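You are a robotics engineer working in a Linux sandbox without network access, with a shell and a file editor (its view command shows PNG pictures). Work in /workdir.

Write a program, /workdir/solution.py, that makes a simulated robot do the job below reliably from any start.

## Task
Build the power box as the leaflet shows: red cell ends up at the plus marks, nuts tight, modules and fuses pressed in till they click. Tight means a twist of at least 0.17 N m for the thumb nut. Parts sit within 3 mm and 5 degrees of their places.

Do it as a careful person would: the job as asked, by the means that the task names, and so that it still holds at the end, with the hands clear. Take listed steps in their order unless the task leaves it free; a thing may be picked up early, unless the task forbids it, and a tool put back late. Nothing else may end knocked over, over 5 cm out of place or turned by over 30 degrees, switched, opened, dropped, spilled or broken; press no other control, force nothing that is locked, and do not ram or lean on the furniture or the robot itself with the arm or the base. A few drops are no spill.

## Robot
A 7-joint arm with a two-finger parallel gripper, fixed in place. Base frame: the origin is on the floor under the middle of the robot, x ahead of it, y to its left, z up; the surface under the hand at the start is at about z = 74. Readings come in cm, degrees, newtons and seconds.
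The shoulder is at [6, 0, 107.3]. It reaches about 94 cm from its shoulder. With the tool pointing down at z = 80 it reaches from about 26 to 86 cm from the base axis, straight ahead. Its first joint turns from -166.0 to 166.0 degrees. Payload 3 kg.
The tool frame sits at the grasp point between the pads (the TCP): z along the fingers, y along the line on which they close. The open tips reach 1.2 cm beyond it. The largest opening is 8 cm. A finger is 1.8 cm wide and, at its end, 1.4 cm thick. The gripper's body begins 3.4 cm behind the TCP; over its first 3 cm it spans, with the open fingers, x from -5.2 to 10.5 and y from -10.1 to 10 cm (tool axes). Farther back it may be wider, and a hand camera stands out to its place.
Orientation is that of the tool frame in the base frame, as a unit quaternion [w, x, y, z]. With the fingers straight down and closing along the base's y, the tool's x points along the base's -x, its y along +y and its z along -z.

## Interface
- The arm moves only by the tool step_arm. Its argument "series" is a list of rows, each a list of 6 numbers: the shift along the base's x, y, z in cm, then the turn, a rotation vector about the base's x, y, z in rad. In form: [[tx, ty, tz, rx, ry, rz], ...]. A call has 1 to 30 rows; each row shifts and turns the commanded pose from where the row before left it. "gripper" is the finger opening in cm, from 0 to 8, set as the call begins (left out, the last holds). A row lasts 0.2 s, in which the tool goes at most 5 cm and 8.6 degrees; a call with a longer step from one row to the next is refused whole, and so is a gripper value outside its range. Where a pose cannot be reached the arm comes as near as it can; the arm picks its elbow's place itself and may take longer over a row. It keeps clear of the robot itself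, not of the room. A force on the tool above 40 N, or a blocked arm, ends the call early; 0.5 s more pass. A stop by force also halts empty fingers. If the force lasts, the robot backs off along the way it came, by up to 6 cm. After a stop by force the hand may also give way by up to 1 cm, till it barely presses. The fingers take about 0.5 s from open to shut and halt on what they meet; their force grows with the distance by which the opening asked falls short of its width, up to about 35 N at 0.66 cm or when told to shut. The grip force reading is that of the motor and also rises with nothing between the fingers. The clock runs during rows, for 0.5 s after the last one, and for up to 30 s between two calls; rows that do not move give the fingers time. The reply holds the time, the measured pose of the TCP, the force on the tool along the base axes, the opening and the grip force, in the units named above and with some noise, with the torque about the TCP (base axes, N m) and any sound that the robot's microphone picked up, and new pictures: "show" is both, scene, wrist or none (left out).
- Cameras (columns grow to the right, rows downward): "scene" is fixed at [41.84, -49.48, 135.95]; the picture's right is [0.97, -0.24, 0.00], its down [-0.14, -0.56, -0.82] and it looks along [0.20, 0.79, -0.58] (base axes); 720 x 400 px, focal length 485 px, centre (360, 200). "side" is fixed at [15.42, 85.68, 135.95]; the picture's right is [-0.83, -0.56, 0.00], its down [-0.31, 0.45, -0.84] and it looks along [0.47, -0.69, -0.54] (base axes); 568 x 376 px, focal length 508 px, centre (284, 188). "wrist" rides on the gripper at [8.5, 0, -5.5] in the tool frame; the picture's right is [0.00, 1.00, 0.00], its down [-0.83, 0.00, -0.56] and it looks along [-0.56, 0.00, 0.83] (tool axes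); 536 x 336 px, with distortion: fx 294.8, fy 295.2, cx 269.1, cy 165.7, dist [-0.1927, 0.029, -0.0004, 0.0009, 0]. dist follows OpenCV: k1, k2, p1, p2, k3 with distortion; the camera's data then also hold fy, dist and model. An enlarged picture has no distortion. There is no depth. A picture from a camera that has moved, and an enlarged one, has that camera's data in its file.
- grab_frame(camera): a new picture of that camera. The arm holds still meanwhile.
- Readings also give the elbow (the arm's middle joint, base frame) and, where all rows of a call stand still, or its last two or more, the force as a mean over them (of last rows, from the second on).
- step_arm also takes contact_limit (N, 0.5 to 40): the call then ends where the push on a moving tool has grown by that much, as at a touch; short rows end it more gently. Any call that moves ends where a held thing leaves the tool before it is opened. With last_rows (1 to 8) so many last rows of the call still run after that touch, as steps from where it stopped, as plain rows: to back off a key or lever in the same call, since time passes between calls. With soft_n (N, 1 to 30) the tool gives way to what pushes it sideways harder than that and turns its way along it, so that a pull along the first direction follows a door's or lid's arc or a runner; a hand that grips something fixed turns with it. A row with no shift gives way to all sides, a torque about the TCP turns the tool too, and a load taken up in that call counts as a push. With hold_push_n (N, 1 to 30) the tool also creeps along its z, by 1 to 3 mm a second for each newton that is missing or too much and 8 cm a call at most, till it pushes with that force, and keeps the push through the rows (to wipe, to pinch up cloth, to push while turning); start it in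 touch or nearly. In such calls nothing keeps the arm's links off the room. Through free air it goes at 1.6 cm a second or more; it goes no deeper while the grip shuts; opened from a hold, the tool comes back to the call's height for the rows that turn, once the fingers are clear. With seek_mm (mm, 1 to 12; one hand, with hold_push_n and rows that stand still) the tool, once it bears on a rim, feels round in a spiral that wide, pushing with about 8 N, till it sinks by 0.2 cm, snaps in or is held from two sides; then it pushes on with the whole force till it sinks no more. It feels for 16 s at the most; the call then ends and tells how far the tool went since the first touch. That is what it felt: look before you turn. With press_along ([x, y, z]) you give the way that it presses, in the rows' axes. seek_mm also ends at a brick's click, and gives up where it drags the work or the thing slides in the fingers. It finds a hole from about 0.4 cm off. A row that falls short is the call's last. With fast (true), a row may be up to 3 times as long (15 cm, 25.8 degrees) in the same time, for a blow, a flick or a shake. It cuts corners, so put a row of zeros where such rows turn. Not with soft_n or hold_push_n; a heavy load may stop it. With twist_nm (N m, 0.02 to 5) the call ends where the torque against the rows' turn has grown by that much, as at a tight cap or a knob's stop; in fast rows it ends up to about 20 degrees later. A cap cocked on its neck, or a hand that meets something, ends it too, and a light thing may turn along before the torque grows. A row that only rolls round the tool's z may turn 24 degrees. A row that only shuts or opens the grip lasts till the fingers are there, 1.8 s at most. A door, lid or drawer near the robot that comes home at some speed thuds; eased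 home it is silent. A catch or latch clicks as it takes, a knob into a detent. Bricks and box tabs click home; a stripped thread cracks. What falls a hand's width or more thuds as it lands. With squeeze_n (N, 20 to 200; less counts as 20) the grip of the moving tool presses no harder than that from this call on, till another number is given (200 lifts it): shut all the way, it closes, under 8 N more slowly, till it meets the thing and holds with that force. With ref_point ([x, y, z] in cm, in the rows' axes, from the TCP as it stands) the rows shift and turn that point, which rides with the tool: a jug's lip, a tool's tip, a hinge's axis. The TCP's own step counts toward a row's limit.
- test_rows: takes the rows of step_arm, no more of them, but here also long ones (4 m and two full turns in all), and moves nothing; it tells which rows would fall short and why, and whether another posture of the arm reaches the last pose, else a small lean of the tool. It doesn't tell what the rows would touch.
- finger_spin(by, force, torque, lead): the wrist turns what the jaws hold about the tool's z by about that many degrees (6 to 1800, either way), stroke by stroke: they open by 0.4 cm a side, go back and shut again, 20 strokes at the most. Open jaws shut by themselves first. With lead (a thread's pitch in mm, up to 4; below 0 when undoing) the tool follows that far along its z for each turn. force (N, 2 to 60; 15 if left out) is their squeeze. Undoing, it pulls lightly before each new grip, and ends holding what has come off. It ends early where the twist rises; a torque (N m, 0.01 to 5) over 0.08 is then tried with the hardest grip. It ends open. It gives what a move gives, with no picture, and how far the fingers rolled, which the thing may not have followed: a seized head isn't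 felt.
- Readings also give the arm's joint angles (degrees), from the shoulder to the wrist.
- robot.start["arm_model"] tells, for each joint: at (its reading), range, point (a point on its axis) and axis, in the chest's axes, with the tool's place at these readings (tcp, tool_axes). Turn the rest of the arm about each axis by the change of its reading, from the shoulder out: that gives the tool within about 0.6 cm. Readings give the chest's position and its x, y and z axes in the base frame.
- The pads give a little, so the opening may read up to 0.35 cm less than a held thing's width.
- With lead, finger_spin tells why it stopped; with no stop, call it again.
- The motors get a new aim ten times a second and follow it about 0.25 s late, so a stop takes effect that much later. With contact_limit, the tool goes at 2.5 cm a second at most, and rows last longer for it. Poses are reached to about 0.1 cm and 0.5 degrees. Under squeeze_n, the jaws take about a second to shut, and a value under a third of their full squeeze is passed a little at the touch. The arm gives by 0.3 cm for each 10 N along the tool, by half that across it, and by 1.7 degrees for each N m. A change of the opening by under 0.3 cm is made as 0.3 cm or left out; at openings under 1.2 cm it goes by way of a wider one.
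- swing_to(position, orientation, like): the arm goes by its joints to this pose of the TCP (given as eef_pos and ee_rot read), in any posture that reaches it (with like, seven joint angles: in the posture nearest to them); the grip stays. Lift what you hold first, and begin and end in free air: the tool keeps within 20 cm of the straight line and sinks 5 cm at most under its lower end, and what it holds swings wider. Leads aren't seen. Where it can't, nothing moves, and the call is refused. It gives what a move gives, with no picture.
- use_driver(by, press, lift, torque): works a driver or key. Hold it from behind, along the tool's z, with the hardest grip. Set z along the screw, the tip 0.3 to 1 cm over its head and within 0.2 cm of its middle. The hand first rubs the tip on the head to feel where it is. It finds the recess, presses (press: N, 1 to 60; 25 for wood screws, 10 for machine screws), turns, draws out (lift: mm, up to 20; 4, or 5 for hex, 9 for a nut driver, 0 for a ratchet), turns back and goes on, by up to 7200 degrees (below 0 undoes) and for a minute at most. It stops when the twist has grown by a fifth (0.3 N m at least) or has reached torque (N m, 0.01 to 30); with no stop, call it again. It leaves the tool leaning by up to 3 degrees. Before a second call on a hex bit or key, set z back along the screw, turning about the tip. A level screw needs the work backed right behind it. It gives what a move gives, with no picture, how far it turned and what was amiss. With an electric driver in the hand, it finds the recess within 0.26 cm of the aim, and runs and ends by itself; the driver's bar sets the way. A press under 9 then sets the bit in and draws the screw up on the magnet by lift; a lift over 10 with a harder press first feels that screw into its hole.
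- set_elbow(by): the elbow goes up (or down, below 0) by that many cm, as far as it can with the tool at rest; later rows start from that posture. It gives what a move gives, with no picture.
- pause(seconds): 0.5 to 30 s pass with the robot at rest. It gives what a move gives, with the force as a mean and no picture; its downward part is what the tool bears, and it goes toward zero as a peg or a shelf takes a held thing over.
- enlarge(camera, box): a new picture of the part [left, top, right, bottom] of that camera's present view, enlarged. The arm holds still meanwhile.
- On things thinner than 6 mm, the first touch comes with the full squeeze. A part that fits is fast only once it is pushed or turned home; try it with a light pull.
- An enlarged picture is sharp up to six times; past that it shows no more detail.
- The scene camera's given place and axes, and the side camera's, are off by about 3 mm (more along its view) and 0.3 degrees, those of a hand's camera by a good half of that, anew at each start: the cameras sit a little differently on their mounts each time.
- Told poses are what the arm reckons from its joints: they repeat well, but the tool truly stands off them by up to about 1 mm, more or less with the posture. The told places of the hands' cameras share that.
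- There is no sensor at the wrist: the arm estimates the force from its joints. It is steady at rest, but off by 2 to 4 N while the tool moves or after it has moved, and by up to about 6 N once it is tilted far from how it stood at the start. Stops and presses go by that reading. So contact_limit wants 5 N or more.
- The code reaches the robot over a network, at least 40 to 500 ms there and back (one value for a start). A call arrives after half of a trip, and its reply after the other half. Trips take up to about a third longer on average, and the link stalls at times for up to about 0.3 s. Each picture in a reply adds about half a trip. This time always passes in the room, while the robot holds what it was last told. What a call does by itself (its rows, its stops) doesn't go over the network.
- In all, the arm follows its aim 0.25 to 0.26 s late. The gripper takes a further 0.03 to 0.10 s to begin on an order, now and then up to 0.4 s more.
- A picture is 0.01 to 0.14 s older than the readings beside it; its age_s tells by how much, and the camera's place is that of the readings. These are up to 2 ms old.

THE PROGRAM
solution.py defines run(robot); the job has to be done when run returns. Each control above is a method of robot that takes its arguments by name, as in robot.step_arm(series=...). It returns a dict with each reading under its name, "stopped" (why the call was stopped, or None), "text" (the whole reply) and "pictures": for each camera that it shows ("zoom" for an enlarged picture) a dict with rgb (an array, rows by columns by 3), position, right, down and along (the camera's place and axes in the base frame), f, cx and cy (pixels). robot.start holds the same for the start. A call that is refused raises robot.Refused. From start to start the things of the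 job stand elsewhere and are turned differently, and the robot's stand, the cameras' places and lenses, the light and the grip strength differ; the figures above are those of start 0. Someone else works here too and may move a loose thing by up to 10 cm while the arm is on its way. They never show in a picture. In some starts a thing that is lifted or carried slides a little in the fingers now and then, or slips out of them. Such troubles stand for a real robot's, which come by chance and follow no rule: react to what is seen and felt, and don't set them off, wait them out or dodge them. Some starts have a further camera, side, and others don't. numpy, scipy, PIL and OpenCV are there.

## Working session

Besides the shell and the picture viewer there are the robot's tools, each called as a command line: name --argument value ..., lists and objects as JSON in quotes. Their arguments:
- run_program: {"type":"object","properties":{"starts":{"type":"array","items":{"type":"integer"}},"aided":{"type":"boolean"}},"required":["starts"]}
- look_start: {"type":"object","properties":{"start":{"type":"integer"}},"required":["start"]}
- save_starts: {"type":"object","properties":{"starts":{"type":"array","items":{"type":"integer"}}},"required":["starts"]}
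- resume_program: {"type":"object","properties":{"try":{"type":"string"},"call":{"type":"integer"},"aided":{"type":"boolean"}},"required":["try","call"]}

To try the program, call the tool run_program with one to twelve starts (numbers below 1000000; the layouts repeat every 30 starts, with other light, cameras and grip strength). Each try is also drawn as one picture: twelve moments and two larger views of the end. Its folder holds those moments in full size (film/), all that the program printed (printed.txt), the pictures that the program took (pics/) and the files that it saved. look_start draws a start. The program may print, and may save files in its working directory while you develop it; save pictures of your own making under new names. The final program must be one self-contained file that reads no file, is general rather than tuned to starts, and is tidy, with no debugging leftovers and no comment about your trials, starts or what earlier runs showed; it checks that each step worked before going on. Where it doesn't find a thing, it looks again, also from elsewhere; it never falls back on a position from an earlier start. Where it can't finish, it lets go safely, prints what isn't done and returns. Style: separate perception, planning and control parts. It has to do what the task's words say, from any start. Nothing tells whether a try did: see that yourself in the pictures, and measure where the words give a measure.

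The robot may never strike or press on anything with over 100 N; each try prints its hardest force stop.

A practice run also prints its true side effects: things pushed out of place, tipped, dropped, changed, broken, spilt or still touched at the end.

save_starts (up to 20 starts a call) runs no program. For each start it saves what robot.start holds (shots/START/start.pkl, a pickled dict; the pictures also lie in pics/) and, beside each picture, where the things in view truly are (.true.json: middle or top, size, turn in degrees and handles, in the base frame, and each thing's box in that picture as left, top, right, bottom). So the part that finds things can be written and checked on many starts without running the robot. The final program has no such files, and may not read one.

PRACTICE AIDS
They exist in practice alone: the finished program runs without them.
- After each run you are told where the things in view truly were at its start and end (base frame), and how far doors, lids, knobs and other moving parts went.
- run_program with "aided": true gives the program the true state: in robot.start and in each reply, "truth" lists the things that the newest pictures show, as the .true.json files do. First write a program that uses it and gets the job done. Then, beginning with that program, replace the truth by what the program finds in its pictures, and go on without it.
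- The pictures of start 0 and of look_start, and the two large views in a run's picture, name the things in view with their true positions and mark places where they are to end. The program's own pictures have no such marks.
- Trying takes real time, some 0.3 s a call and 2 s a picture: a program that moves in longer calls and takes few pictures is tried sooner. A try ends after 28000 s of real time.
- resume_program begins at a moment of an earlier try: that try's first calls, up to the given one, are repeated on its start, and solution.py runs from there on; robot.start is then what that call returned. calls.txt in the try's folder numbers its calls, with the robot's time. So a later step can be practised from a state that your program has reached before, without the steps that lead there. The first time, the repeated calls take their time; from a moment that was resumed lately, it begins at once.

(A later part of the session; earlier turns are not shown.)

View /workdir/view/a.png

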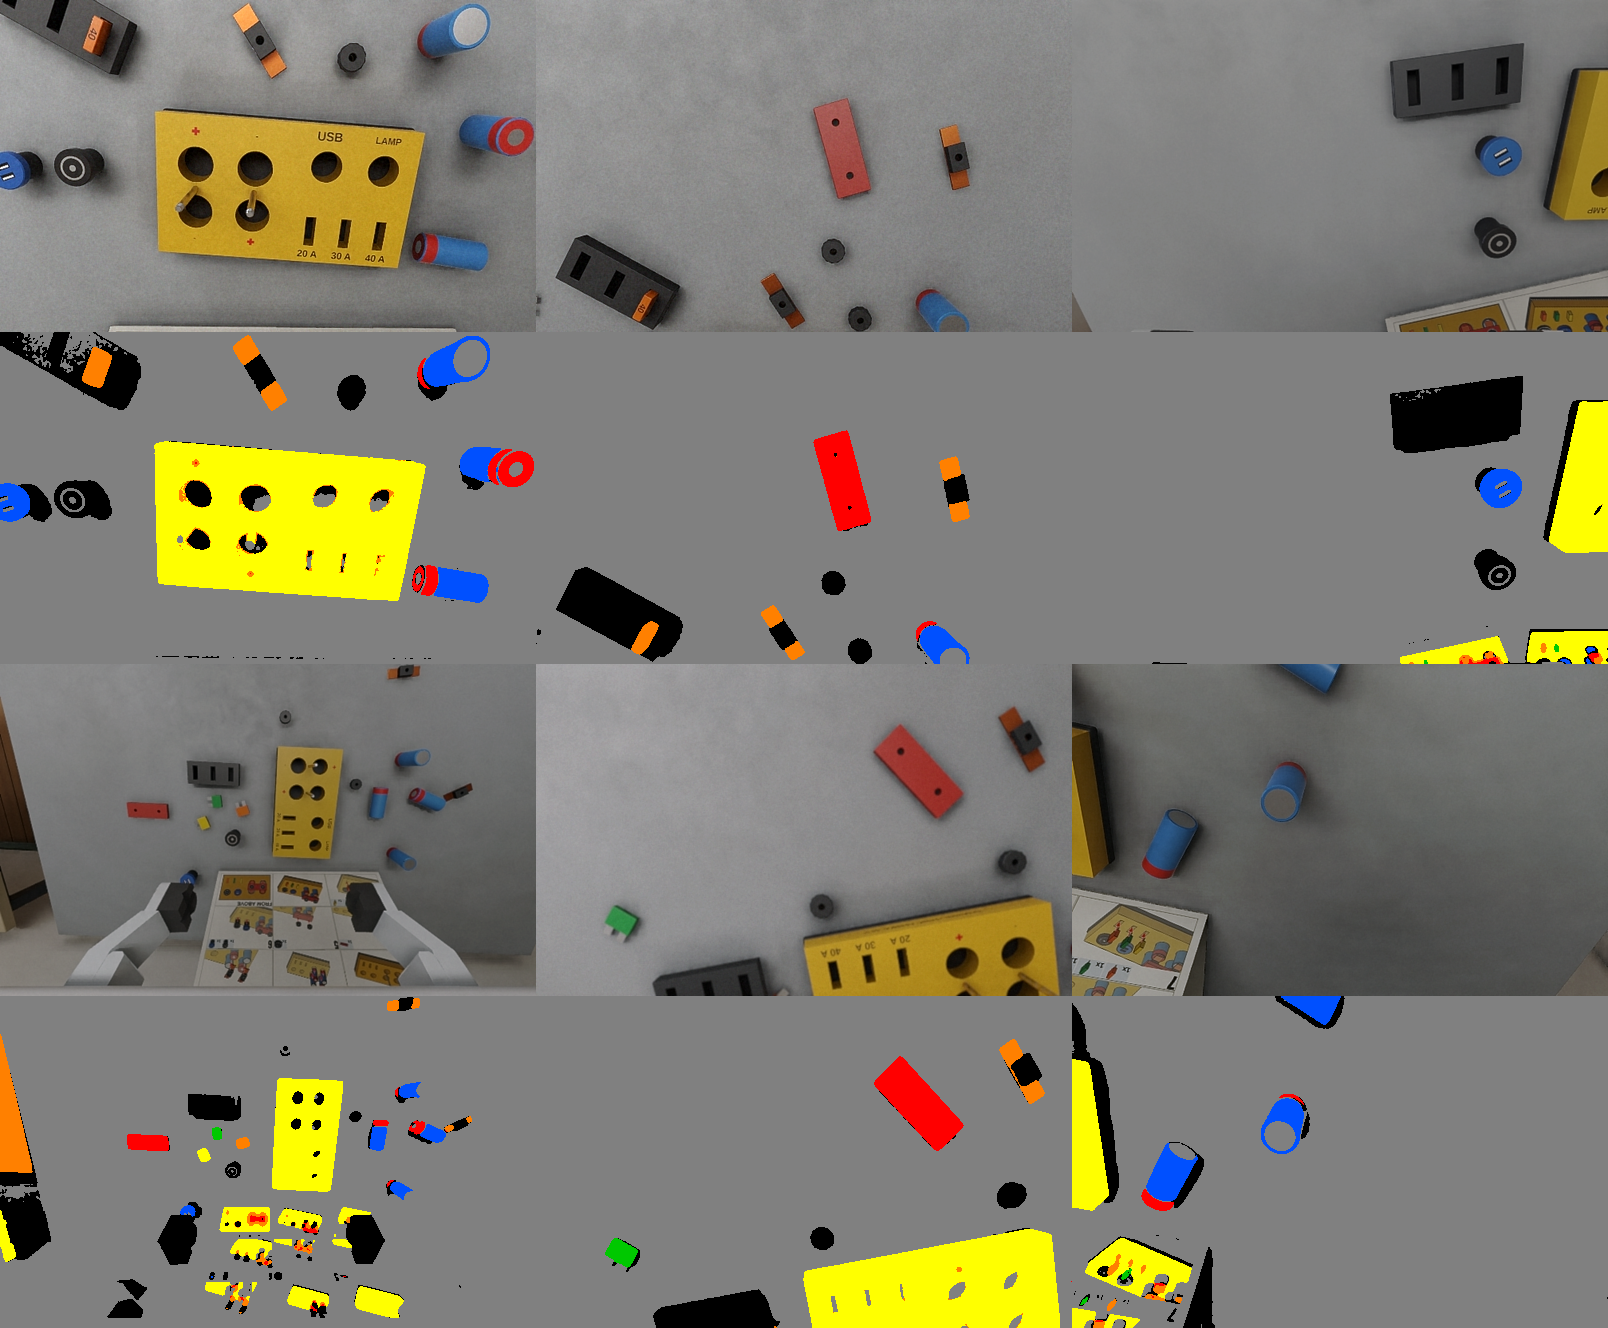

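```bash
cd /workdir && ls -la . src dev && cat src/10_geometry.py src/20_models.py
```

```text
.:
total 76
drwxr-xr-x  9 agent agent  4096 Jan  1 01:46 .
drwxr-xr-x 22 root  root   4096 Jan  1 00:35 ..
drwxr-xr-x  2 agent agent  4096 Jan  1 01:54 dev
drwxr-xr-x  2 agent agent  4096 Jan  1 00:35 pics
drwxr-xr-x 17 agent agent  4096 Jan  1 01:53 runs
drwxr-xr-x 22 agent agent  4096 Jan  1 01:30 shots
-rw-r--r--  1 agent agent 32844 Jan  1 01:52 solution.py
drwxr-xr-x  2 agent agent  4096 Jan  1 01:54 src
drwxr-xr-x  3 agent agent  4096 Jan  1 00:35 start0
drwxr-xr-x  2 agent agent  4096 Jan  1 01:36 view

dev:
total 80
drwxr-xr-x 2 agent agent 4096 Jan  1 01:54 .
drwxr-xr-x 9 agent agent 4096 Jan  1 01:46 ..
-rw-r--r-- 1 agent agent 1724 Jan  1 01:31 base.py
-rwxr-xr-x 1 agent agent  181 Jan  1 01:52 build.sh
-rw-r--r-- 1 agent agent 1634 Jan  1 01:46 caseP.pkl
-rw-r--r-- 1 agent agent 2275 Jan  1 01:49 caseP2.pkl
-rw-r--r-- 1 agent agent 3072 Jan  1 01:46 dims.py
-rw-r--r-- 1 agent agent 1600 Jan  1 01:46 dims_case.py
-rw-r--r-- 1 agent agent 1558 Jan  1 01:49 dims_case2.py
-rw-r--r-- 1 agent agent 1393 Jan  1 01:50 dims_case3.py
-rw-r--r-- 1 agent agent 2163 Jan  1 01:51 dims_pad.py
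-rw-r--r-- 1 agent agent 4059 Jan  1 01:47 dims_parts.py
-rw-r--r-- 1 agent agent 1094 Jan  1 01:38 handgrid.py
-rw-r--r-- 1 agent agent  616 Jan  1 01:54 lib.py
-rw-r--r-- 1 agent agent  196 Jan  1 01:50 mount0.pkl
-rw-r--r-- 1 agent agent    0 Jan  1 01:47 rep.py
-rw-r--r-- 1 agent agent  593 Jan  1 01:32 sh.py
-rw-r--r-- 1 agent agent  814 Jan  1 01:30 sheet.py
-rw-r--r-- 1 agent agent  471 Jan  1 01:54 t_fam.py
-rw-r--r-- 1 agent agent  724 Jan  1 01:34 truth.py
-rw-r--r-- 1 agent agent  985 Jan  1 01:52 x_survey.py

src:
total 56
drwxr-xr-x 2 agent agent 4096 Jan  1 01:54 .
drwxr-xr-x 9 agent agent 4096 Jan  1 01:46 ..
-rw-r--r-- 1 agent agent 5018 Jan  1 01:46 10_geometry.py
-rw-r--r-- 1 agent agent 9041 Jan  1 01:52 20_models.py
-rw-r--r-- 1 agent agent 9216 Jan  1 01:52 30_vision.py
-rw-r--r-- 1 agent agent 1499 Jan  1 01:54 40_finding.py
-rw-r--r-- 1 agent agent 4579 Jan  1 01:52 50_kinematics.py
-rw-r--r-- 1 agent agent 4005 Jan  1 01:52 70_arm.py
"""Builds the power box: cells, links, clamp plate, thumb nuts, modules, fuses.

Lengths are in cm, angles in degrees, and poses are 4 x 4 matrices in the base frame.
The file has five parts: geometry, models, perception, planning and control, and the job.
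"""
import itertools

import cv2
import numpy as np
from scipy.spatial import ConvexHull, cKDTree
from scipy.spatial.transform import Rotation


# ======================================================================================
# Geometry
# ======================================================================================

X, Y, Z = np.eye(3)


class Trouble(Exception):
    """A step did not work out; the text says what was seen or felt."""


def unit(v):
    return np.asarray(v, float) / np.linalg.norm(v)


def turn(axis, degrees):
    """The pose that turns about an axis through the origin."""
    return pose(rotation=Rotation.from_rotvec(unit(axis) * np.radians(degrees)).as_matrix())


def pose(position=(0, 0, 0), rotation=np.eye(3)):
    m = np.eye(4)
    m[:3, :3], m[:3, 3] = rotation, position
    return m


def shift(x=0.0, y=0.0, z=0.0):
    return pose((x, y, z))


def inverse(m):
    return pose(-m[:3, :3].T @ m[:3, 3], m[:3, :3].T)


def apply(m, points):
    return np.asarray(points, float) @ m[:3, :3].T + m[:3, 3]


def nudged(m, step):
    """The pose shifted by step[:3] and turned about its own origin by the vector step[3:]."""
    return pose(m[:3, 3] + step[:3], Rotation.from_rotvec(step[3:]).as_matrix() @ m[:3, :3])


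def difference(a, b):
    """The step for which nudged(a, step) is b."""
    return np.r_[b[:3, 3] - a[:3, 3], Rotation.from_matrix(b[:3, :3] @ a[:3, :3].T).as_rotvec()]


def apart(a, b):
    """Distance and angle between two poses."""
    step = difference(a, b)
    return np.linalg.norm(step[:3]), np.degrees(np.linalg.norm(step[3:]))


def between(a, b, length, angle):
    """Poses on the straight way from a to b (without a), at most a length and an angle apart."""
    far, wide = apart(a, b)
    count = int(max(1, np.ceil(far / length), np.ceil(wide / angle)))
    step = difference(a, b)
    return [nudged(a, step * (i + 1) / count) for i in range(count)]


def heading(v):
    return np.degrees(np.arctan2(v[1], v[0]))


def wrapped(degrees):
    return (degrees + 180.0) % 360.0 - 180.0


def angle_between(a, b):
    return np.degrees(np.arccos(np.clip(unit(a) @ unit(b), -1, 1)))


class Solid:
    """A convex body of one colour. A mark is a flat print or the mouth of a hole."""

    def __init__(self, vertices, colour, mark=False):
        self.vertices, self.colour, self.mark = np.asarray(vertices, float), colour, mark
        self.planes = np.unique(ConvexHull(self.vertices).equations.round(7), axis=0)
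        self.low, self.high = self.vertices.min(0), self.vertices.max(0)

    def entry(self, origin, rays):
        """How far along each ray the body begins; infinite where the ray misses it."""
        slope = rays @ self.planes[:, :3].T
        slope[np.abs(slope) < 1e-9] = 1e-9
        reach = -(self.planes[:, :3] @ origin + self.planes[:, 3]) / slope
        near = np.where(slope < 0, reach, -np.inf).max(1)
        far = np.where(slope > 0, reach, np.inf).min(1)
        return np.where((near <= far) & (near > 0), near, np.inf)

    def distance(self, points):
        """A lower bound of each point's distance from the body; negative inside."""
        return (points @ self.planes[:, :3].T + self.planes[:, 3]).max(1)


def block(x, y, z, colour, bevel=0.0, mark=False):
    """A box over three ranges, with bevelled edges."""
    middle = np.mean([x, y, z], axis=1)
    half = np.abs(np.diff([x, y, z], axis=1)).ravel() / 2
    signs = np.array(list(itertools.product((-1, 1), repeat=3)))
    insets = bevel * (1 - np.eye(3)) if bevel else np.zeros((1, 3))
    return Solid(np.vstack([middle + signs * (half - inset) for inset in insets]), colour, mark)


def drum(radius, z, colour, bevels=(0.0, 0.0), at=(0.0, 0.0), mark=False, sides=32):
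    """An upright cylinder over a range of z, with bevelled rims."""
    rings = [(radius, z[0] + bevels[0]), (radius, z[1] - bevels[1])]
    rings += [(radius - bevel, end) for bevel, end in zip(bevels, z) if bevel]
    a = np.arange(sides) * 2 * np.pi / sides
    return Solid(np.vstack([np.c_[at[0] + r * np.cos(a), at[1] + r * np.sin(a), np.full(sides, h)]
                            for r, h in rings]), colour, mark)


def film(level, layer=1):
    """The range of z of a mark on a face; a negative layer lies under the face."""
    return tuple(sorted((level + 0.002 * (layer - np.sign(layer)), level + 0.002 * layer)))


def disc(radius, level, colour, layer=1, at=(0.0, 0.0)):
    return drum(radius, film(level, layer), colour, at=at, mark=True, sides=32 if radius > 1 else 20)


def patch(at, size, level, colour, layer=1):
    x, y = [(c - s / 2, c + s / 2) for c, s in zip(at, size)]
    return block(x, y, film(level, layer), colour, mark=True)


def span(size):
    return (-size / 2, size / 2)


# ======================================================================================
# Models of the parts and of the hand
# ======================================================================================

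# Each colour's look beside a mid-grey table, and the family that it is sorted into.
COLOURS = {
    "table": ((105, 105, 105), "grey"), "grey": ((100, 100, 100), "grey"), "white": ((165, 165, 165), "grey"),
    "yellow": ((185, 145, 15), "yellow"), "dull yellow": ((120, 88, 12), "yellow"), "well": ((70, 48, 12), None),
    "red": ((160, 35, 28), "red"), "red hole": ((70, 18, 14), None),
    "blue": ((45, 100, 150), "blue"), "navy": ((35, 70, 145), "blue"), "green": ((25, 115, 40), "green"),
    "orange": ((190, 85, 12), "orange"), "copper": ((125, 52, 15), "orange"),
    "black": ((42, 42, 42), "dark"), "black hole": ((14, 14, 14), "dark"), "unknown": (None, None),
}
COLOUR_NAMES = list(COLOURS)
FAMILIES = ["grey", "dark", "red", "orange", "yellow", "green", "blue"]

DECK = 4.45                      # the case's top face over the table
WELL_FLOOR = 1.25
POST_TOP = 11.55
POST_X = (-8.6, -3.0)
WELLS = [(x, y) for x in POST_X for y in (2.3, -2.3)]
MODULE_HOLES = {"usb module": (3.7, 3.0), "lamp module": (9.1, 3.0)}
FUSE_SLOTS = {"yellow fuse": (2.8, -3.5), "green fuse": (6.3, -3.5), "orange fuse": (9.8, -3.5)}
HOLDER_SLOTS = (-4.0, 0.0, 4.0)
HOLDER_TOP, HOLDER_FLOOR = 2.2, 0.4
CELL_LENGTH, LINK_HEIGHT, PLATE_HEIGHT, NUT_HEIGHT = 7.0, 1.3, 1.0, 1.7
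MODULE_STEM, MODULE_HEIGHT, FUSE_HEIGHT = 3.0, 4.0, 3.4


def surface_points(solids, spacing):
    """Points spread over the faces and edges of solids, for clearance checks."""
    clouds = []
    for solid in solids:
        for a, b, c in solid.vertices[ConvexHull(solid.vertices).simplices]:
            n = int(np.ceil(2 * max(np.linalg.norm(b - a), np.linalg.norm(c - a)) / spacing))
            i, j = np.nonzero(np.add.outer(np.arange(n + 1), np.arange(n + 1)) <= n)
            clouds.append(a + np.outer(i / n, b - a) + np.outer(j / n, c - a))
    cloud = np.vstack(clouds)
    cloud = cloud[np.argsort(-np.linalg.norm(cloud - cloud.mean(0), axis=1))]
    return cloud[np.unique(np.floor(cloud / spacing), axis=0, return_index=True)[1]]


class Kind:
    """One sort of thing: its shape, the ways it can rest, and how many of them there are.

    'period' is the turn about its own z after which it looks the same; 0 for a round thing.
    """

    def __init__(self, name, solids, period, tilts=(), count=1, spacing=0.25):
        self.name, self.solids, self.period, self.count = name, solids, period, count
        self.body = [s for s in solids if not s.mark]
        self.corners = np.vstack([s.vertices for s in self.body])
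        self.middle = (self.corners.min(0) + self.corners.max(0)) / 2
        self.radius = np.linalg.norm(self.corners - self.middle, axis=1).max()
        self.points = surface_points(self.body, spacing)
        self.rests = [self.resting(tilt) for tilt in (np.eye(4),) + tuple(tilts)]

    def resting(self, tilt):
        """The tilted thing with its middle over the origin and its lowest point at z = 0."""
        x, y, _ = apply(tilt, self.middle)
        return shift(-x, -y, -apply(tilt, self.corners)[:, 2].min()) @ tilt


def case_solids():
    solids = [block(span(25.0), span(14.0), (0.0, 1.2), "black"),
              block(span(24.6), span(13.6), (1.2, DECK - 0.002), "dull yellow"),
              patch((0, 0), (24.6, 13.6), DECK - 0.002, "yellow")]
    solids += [disc(1.667, DECK, "well", at=at) for at in WELLS]
    solids += [disc(1.45, DECK, "well", at=at) for at in MODULE_HOLES.values()]
    solids += [patch(at, (1.0, 3.0), DECK, "well") for at in FUSE_SLOTS.values()]
    return solids + [drum(0.33, (DECK, POST_TOP), "unknown", at=(x, 0), sides=12) for x in POST_X]


def cell_solids():
    top = CELL_LENGTH
    return [drum(1.605, (0.0, 5.64), "blue", (0.12, 0.0)), drum(1.605, (5.64, top - 0.14), "red"),
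            drum(1.605, (top - 0.14, top), "blue", (0.0, 0.12)), disc(1.3, 0.0, "grey", -1),
            disc(1.42, top, "red"), disc(0.65, top, "grey", 2)]


def link_solids():
    return [block(span(1.82), span(6.6), (0.0, 0.25), "copper", 0.03),
            block(span(1.72), span(2.8), (0.25, LINK_HEIGHT), "black", 0.04),
            disc(0.38, LINK_HEIGHT, "black hole"), disc(0.38, 0.0, "red hole", -1)]


def plate_solids():
    holes = [disc(0.38, level, "red hole", layer, (x, 0))
             for x in (-2.8, 2.8) for level, layer in ((PLATE_HEIGHT, 1), (0.0, -1))]
    return [block(span(9.6), span(3.6), (0.0, PLATE_HEIGHT), "red", 0.04)] + holes


def nut_solids():
    return [drum(0.85, (0.0, 0.5), "black"), drum(1.24, (0.5, NUT_HEIGHT), "black", (0.1, 0.1)),
            disc(0.34, NUT_HEIGHT, "black hole"), disc(0.34, 0.0, "black hole", -1)]


def module_solids(colour):
    return [drum(1.4, (0.0, MODULE_STEM), "black", (0.1, 0.0)),
            drum(1.803, (MODULE_STEM, MODULE_HEIGHT), colour, (0.0, 0.12))]


def usb_solids():
    sockets = [patch((0, y), (1.31, 0.55), MODULE_HEIGHT, "black hole") for y in (-0.5, 0.5)]
    tongues = [patch((0, y + 0.086), (1.12, 0.2), MODULE_HEIGHT, "white", 2) for y in (-0.5, 0.5)]
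    return module_solids("navy") + sockets + tongues


def lamp_solids():
    rings = ((1.155, "white"), (0.955, "black"), (0.304, "white"))
    return module_solids("black") + [disc(r, MODULE_HEIGHT, c, i + 1) for i, (r, c) in enumerate(rings)]


def fuse_solids(colour):
    blades = [block(span(0.1), (side * 0.36, side * 1.16), (0.0, 1.3), "grey") for side in (-1, 1)]
    return blades + [block(span(0.9), span(2.9), (1.3, FUSE_HEIGHT), colour, 0.06)]


def holder_solids():
    slots = [patch((x, 0), (1.08, 3.09), HOLDER_TOP, "black hole") for x in HOLDER_SLOTS]
    return [block(span(11.6), span(5.0), (0.0, HOLDER_TOP), "black", 0.04)] + slots


def leaflet_solids():
    """A board that leans back from its lower edge, which runs along x; it faces -y."""
    face = np.array([(x, 18.9 * t, 26.5 * t) for x in span(42.0) for t in (0, 1)])
    return [Solid(np.vstack([face, face + (0, 0.3, 0)]), "white")]


UPSIDE_DOWN, ON_X_FACE, ON_Y_FACE = turn(X, 180), turn(Y, 90), turn(X, 90)
CASE = Kind("case", case_solids(), 360, spacing=0.4)
LEAFLET = Kind("leaflet", leaflet_solids(), 360, spacing=1.2)
HOLDER = Kind("fuse holder", holder_solids(), 180, spacing=0.3)
CELL = Kind("cell", cell_solids(), 0, (UPSIDE_DOWN, ON_X_FACE), 4)
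LINK = Kind("copper link", link_solids(), 180, (UPSIDE_DOWN, ON_X_FACE), 2)
PLATE = Kind("clamp plate", plate_solids(), 180, (ON_Y_FACE,))
NUT = Kind("thumb nut", nut_solids(), 0, (UPSIDE_DOWN, ON_X_FACE), 2)
USB = Kind("usb module", usb_solids(), 360, (UPSIDE_DOWN, turn(Y, 82)))
LAMP = Kind("lamp module", lamp_solids(), 0, (UPSIDE_DOWN, turn(Y, 82)))
FUSES = [Kind(colour + " fuse", fuse_solids(colour), 180, (UPSIDE_DOWN, ON_X_FACE, ON_Y_FACE))
         for colour in ("yellow", "green", "orange")]
LOOSE_KINDS = [HOLDER, PLATE, CELL, USB, LINK, LAMP] + FUSES + [NUT]

# The wrist camera's nominal pose in the tool frame.
MOUNT = pose((8.5, 0.0, -5.5), np.c_[Y, -unit((12.5, 0, 8.5)), unit((-8.5, 0, 12.5))])
TIP = 1.17                       # how far the finger tips reach beyond the TCP
PAD_MIDDLE = 0.3


def pad_solids(gap):
    """The finger ends as the wrist camera sees them."""
    solids = []
    for side in (-1, 1):
        inner, back, outer = [side * (gap / 2 + t) for t in (0.0, 0.974, 1.464)]
        solids += [block(span(1.644), (inner, back), (-0.585, 1.003), "black"),
                   block((0.52, 0.822), (back, outer), (-0.585, 1.003), "white"),
                   Solid([(x, y + side * flare, z) for x in (-0.85, 0.95) for y in (back - 0.15 * side, outer + 0.1 * side)
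                          for flare, z in ((0.0, -0.586), (1.3, -2.6))], "unknown")]
    return solids


def finger_solids(gap):
    solids = []
    for side in (-1, 1):
        inner, outer = side * gap / 2, side * (gap / 2 + 1.47)
        end = [(x * w, y, z) for x in (-1, 1) for y in (inner, outer) for w, z in ((0.66, TIP), (0.87, 0.95), (0.9, -0.6))]
        shank = [(x * w, inner + side * t, z) for x in (-1, 1)
                 for w, z, thickness in ((0.95, -0.6, (0.8, 1.6)), (1.05, -2.5, (1.2, 2.7)), (1.05, -3.4, (1.2, 2.7)))
                 for t in thickness]
        solids += [Solid(end, "black"), Solid(shank, "white")]
    return solids


def hand_solids():
    palm = [(x * w, y * 10.2, z) for x in (-1, 1) for y in (-1, 1) for w, z in ((1.6, -3.4), (2.3, -5.7), (3.1, -10.0), (3.1, -12.5))]
    camera = block(span(2.7), span(2.5), (-2.9, 0.05), "black")
    bracket = [(x, y, z + t) for x, z in ((8.6, -7.4), (2.5, -9.6)) for y in (-0.8, 0.8) for t in (-0.6, 0.6)]
    return [Solid(palm, "white"), block((-5.25, -2.0), span(3.4), (-9.0, -4.65), "black"),
            Solid(apply(MOUNT, camera.vertices), "black"), Solid(bracket, "black"),
            drum(4.6, (-19.0, -11.0), "white", sides=12), block(span(7.0), (-10.0, 10.0), (-15.5, -11.0), "white")]


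HAND = hand_solids()
```

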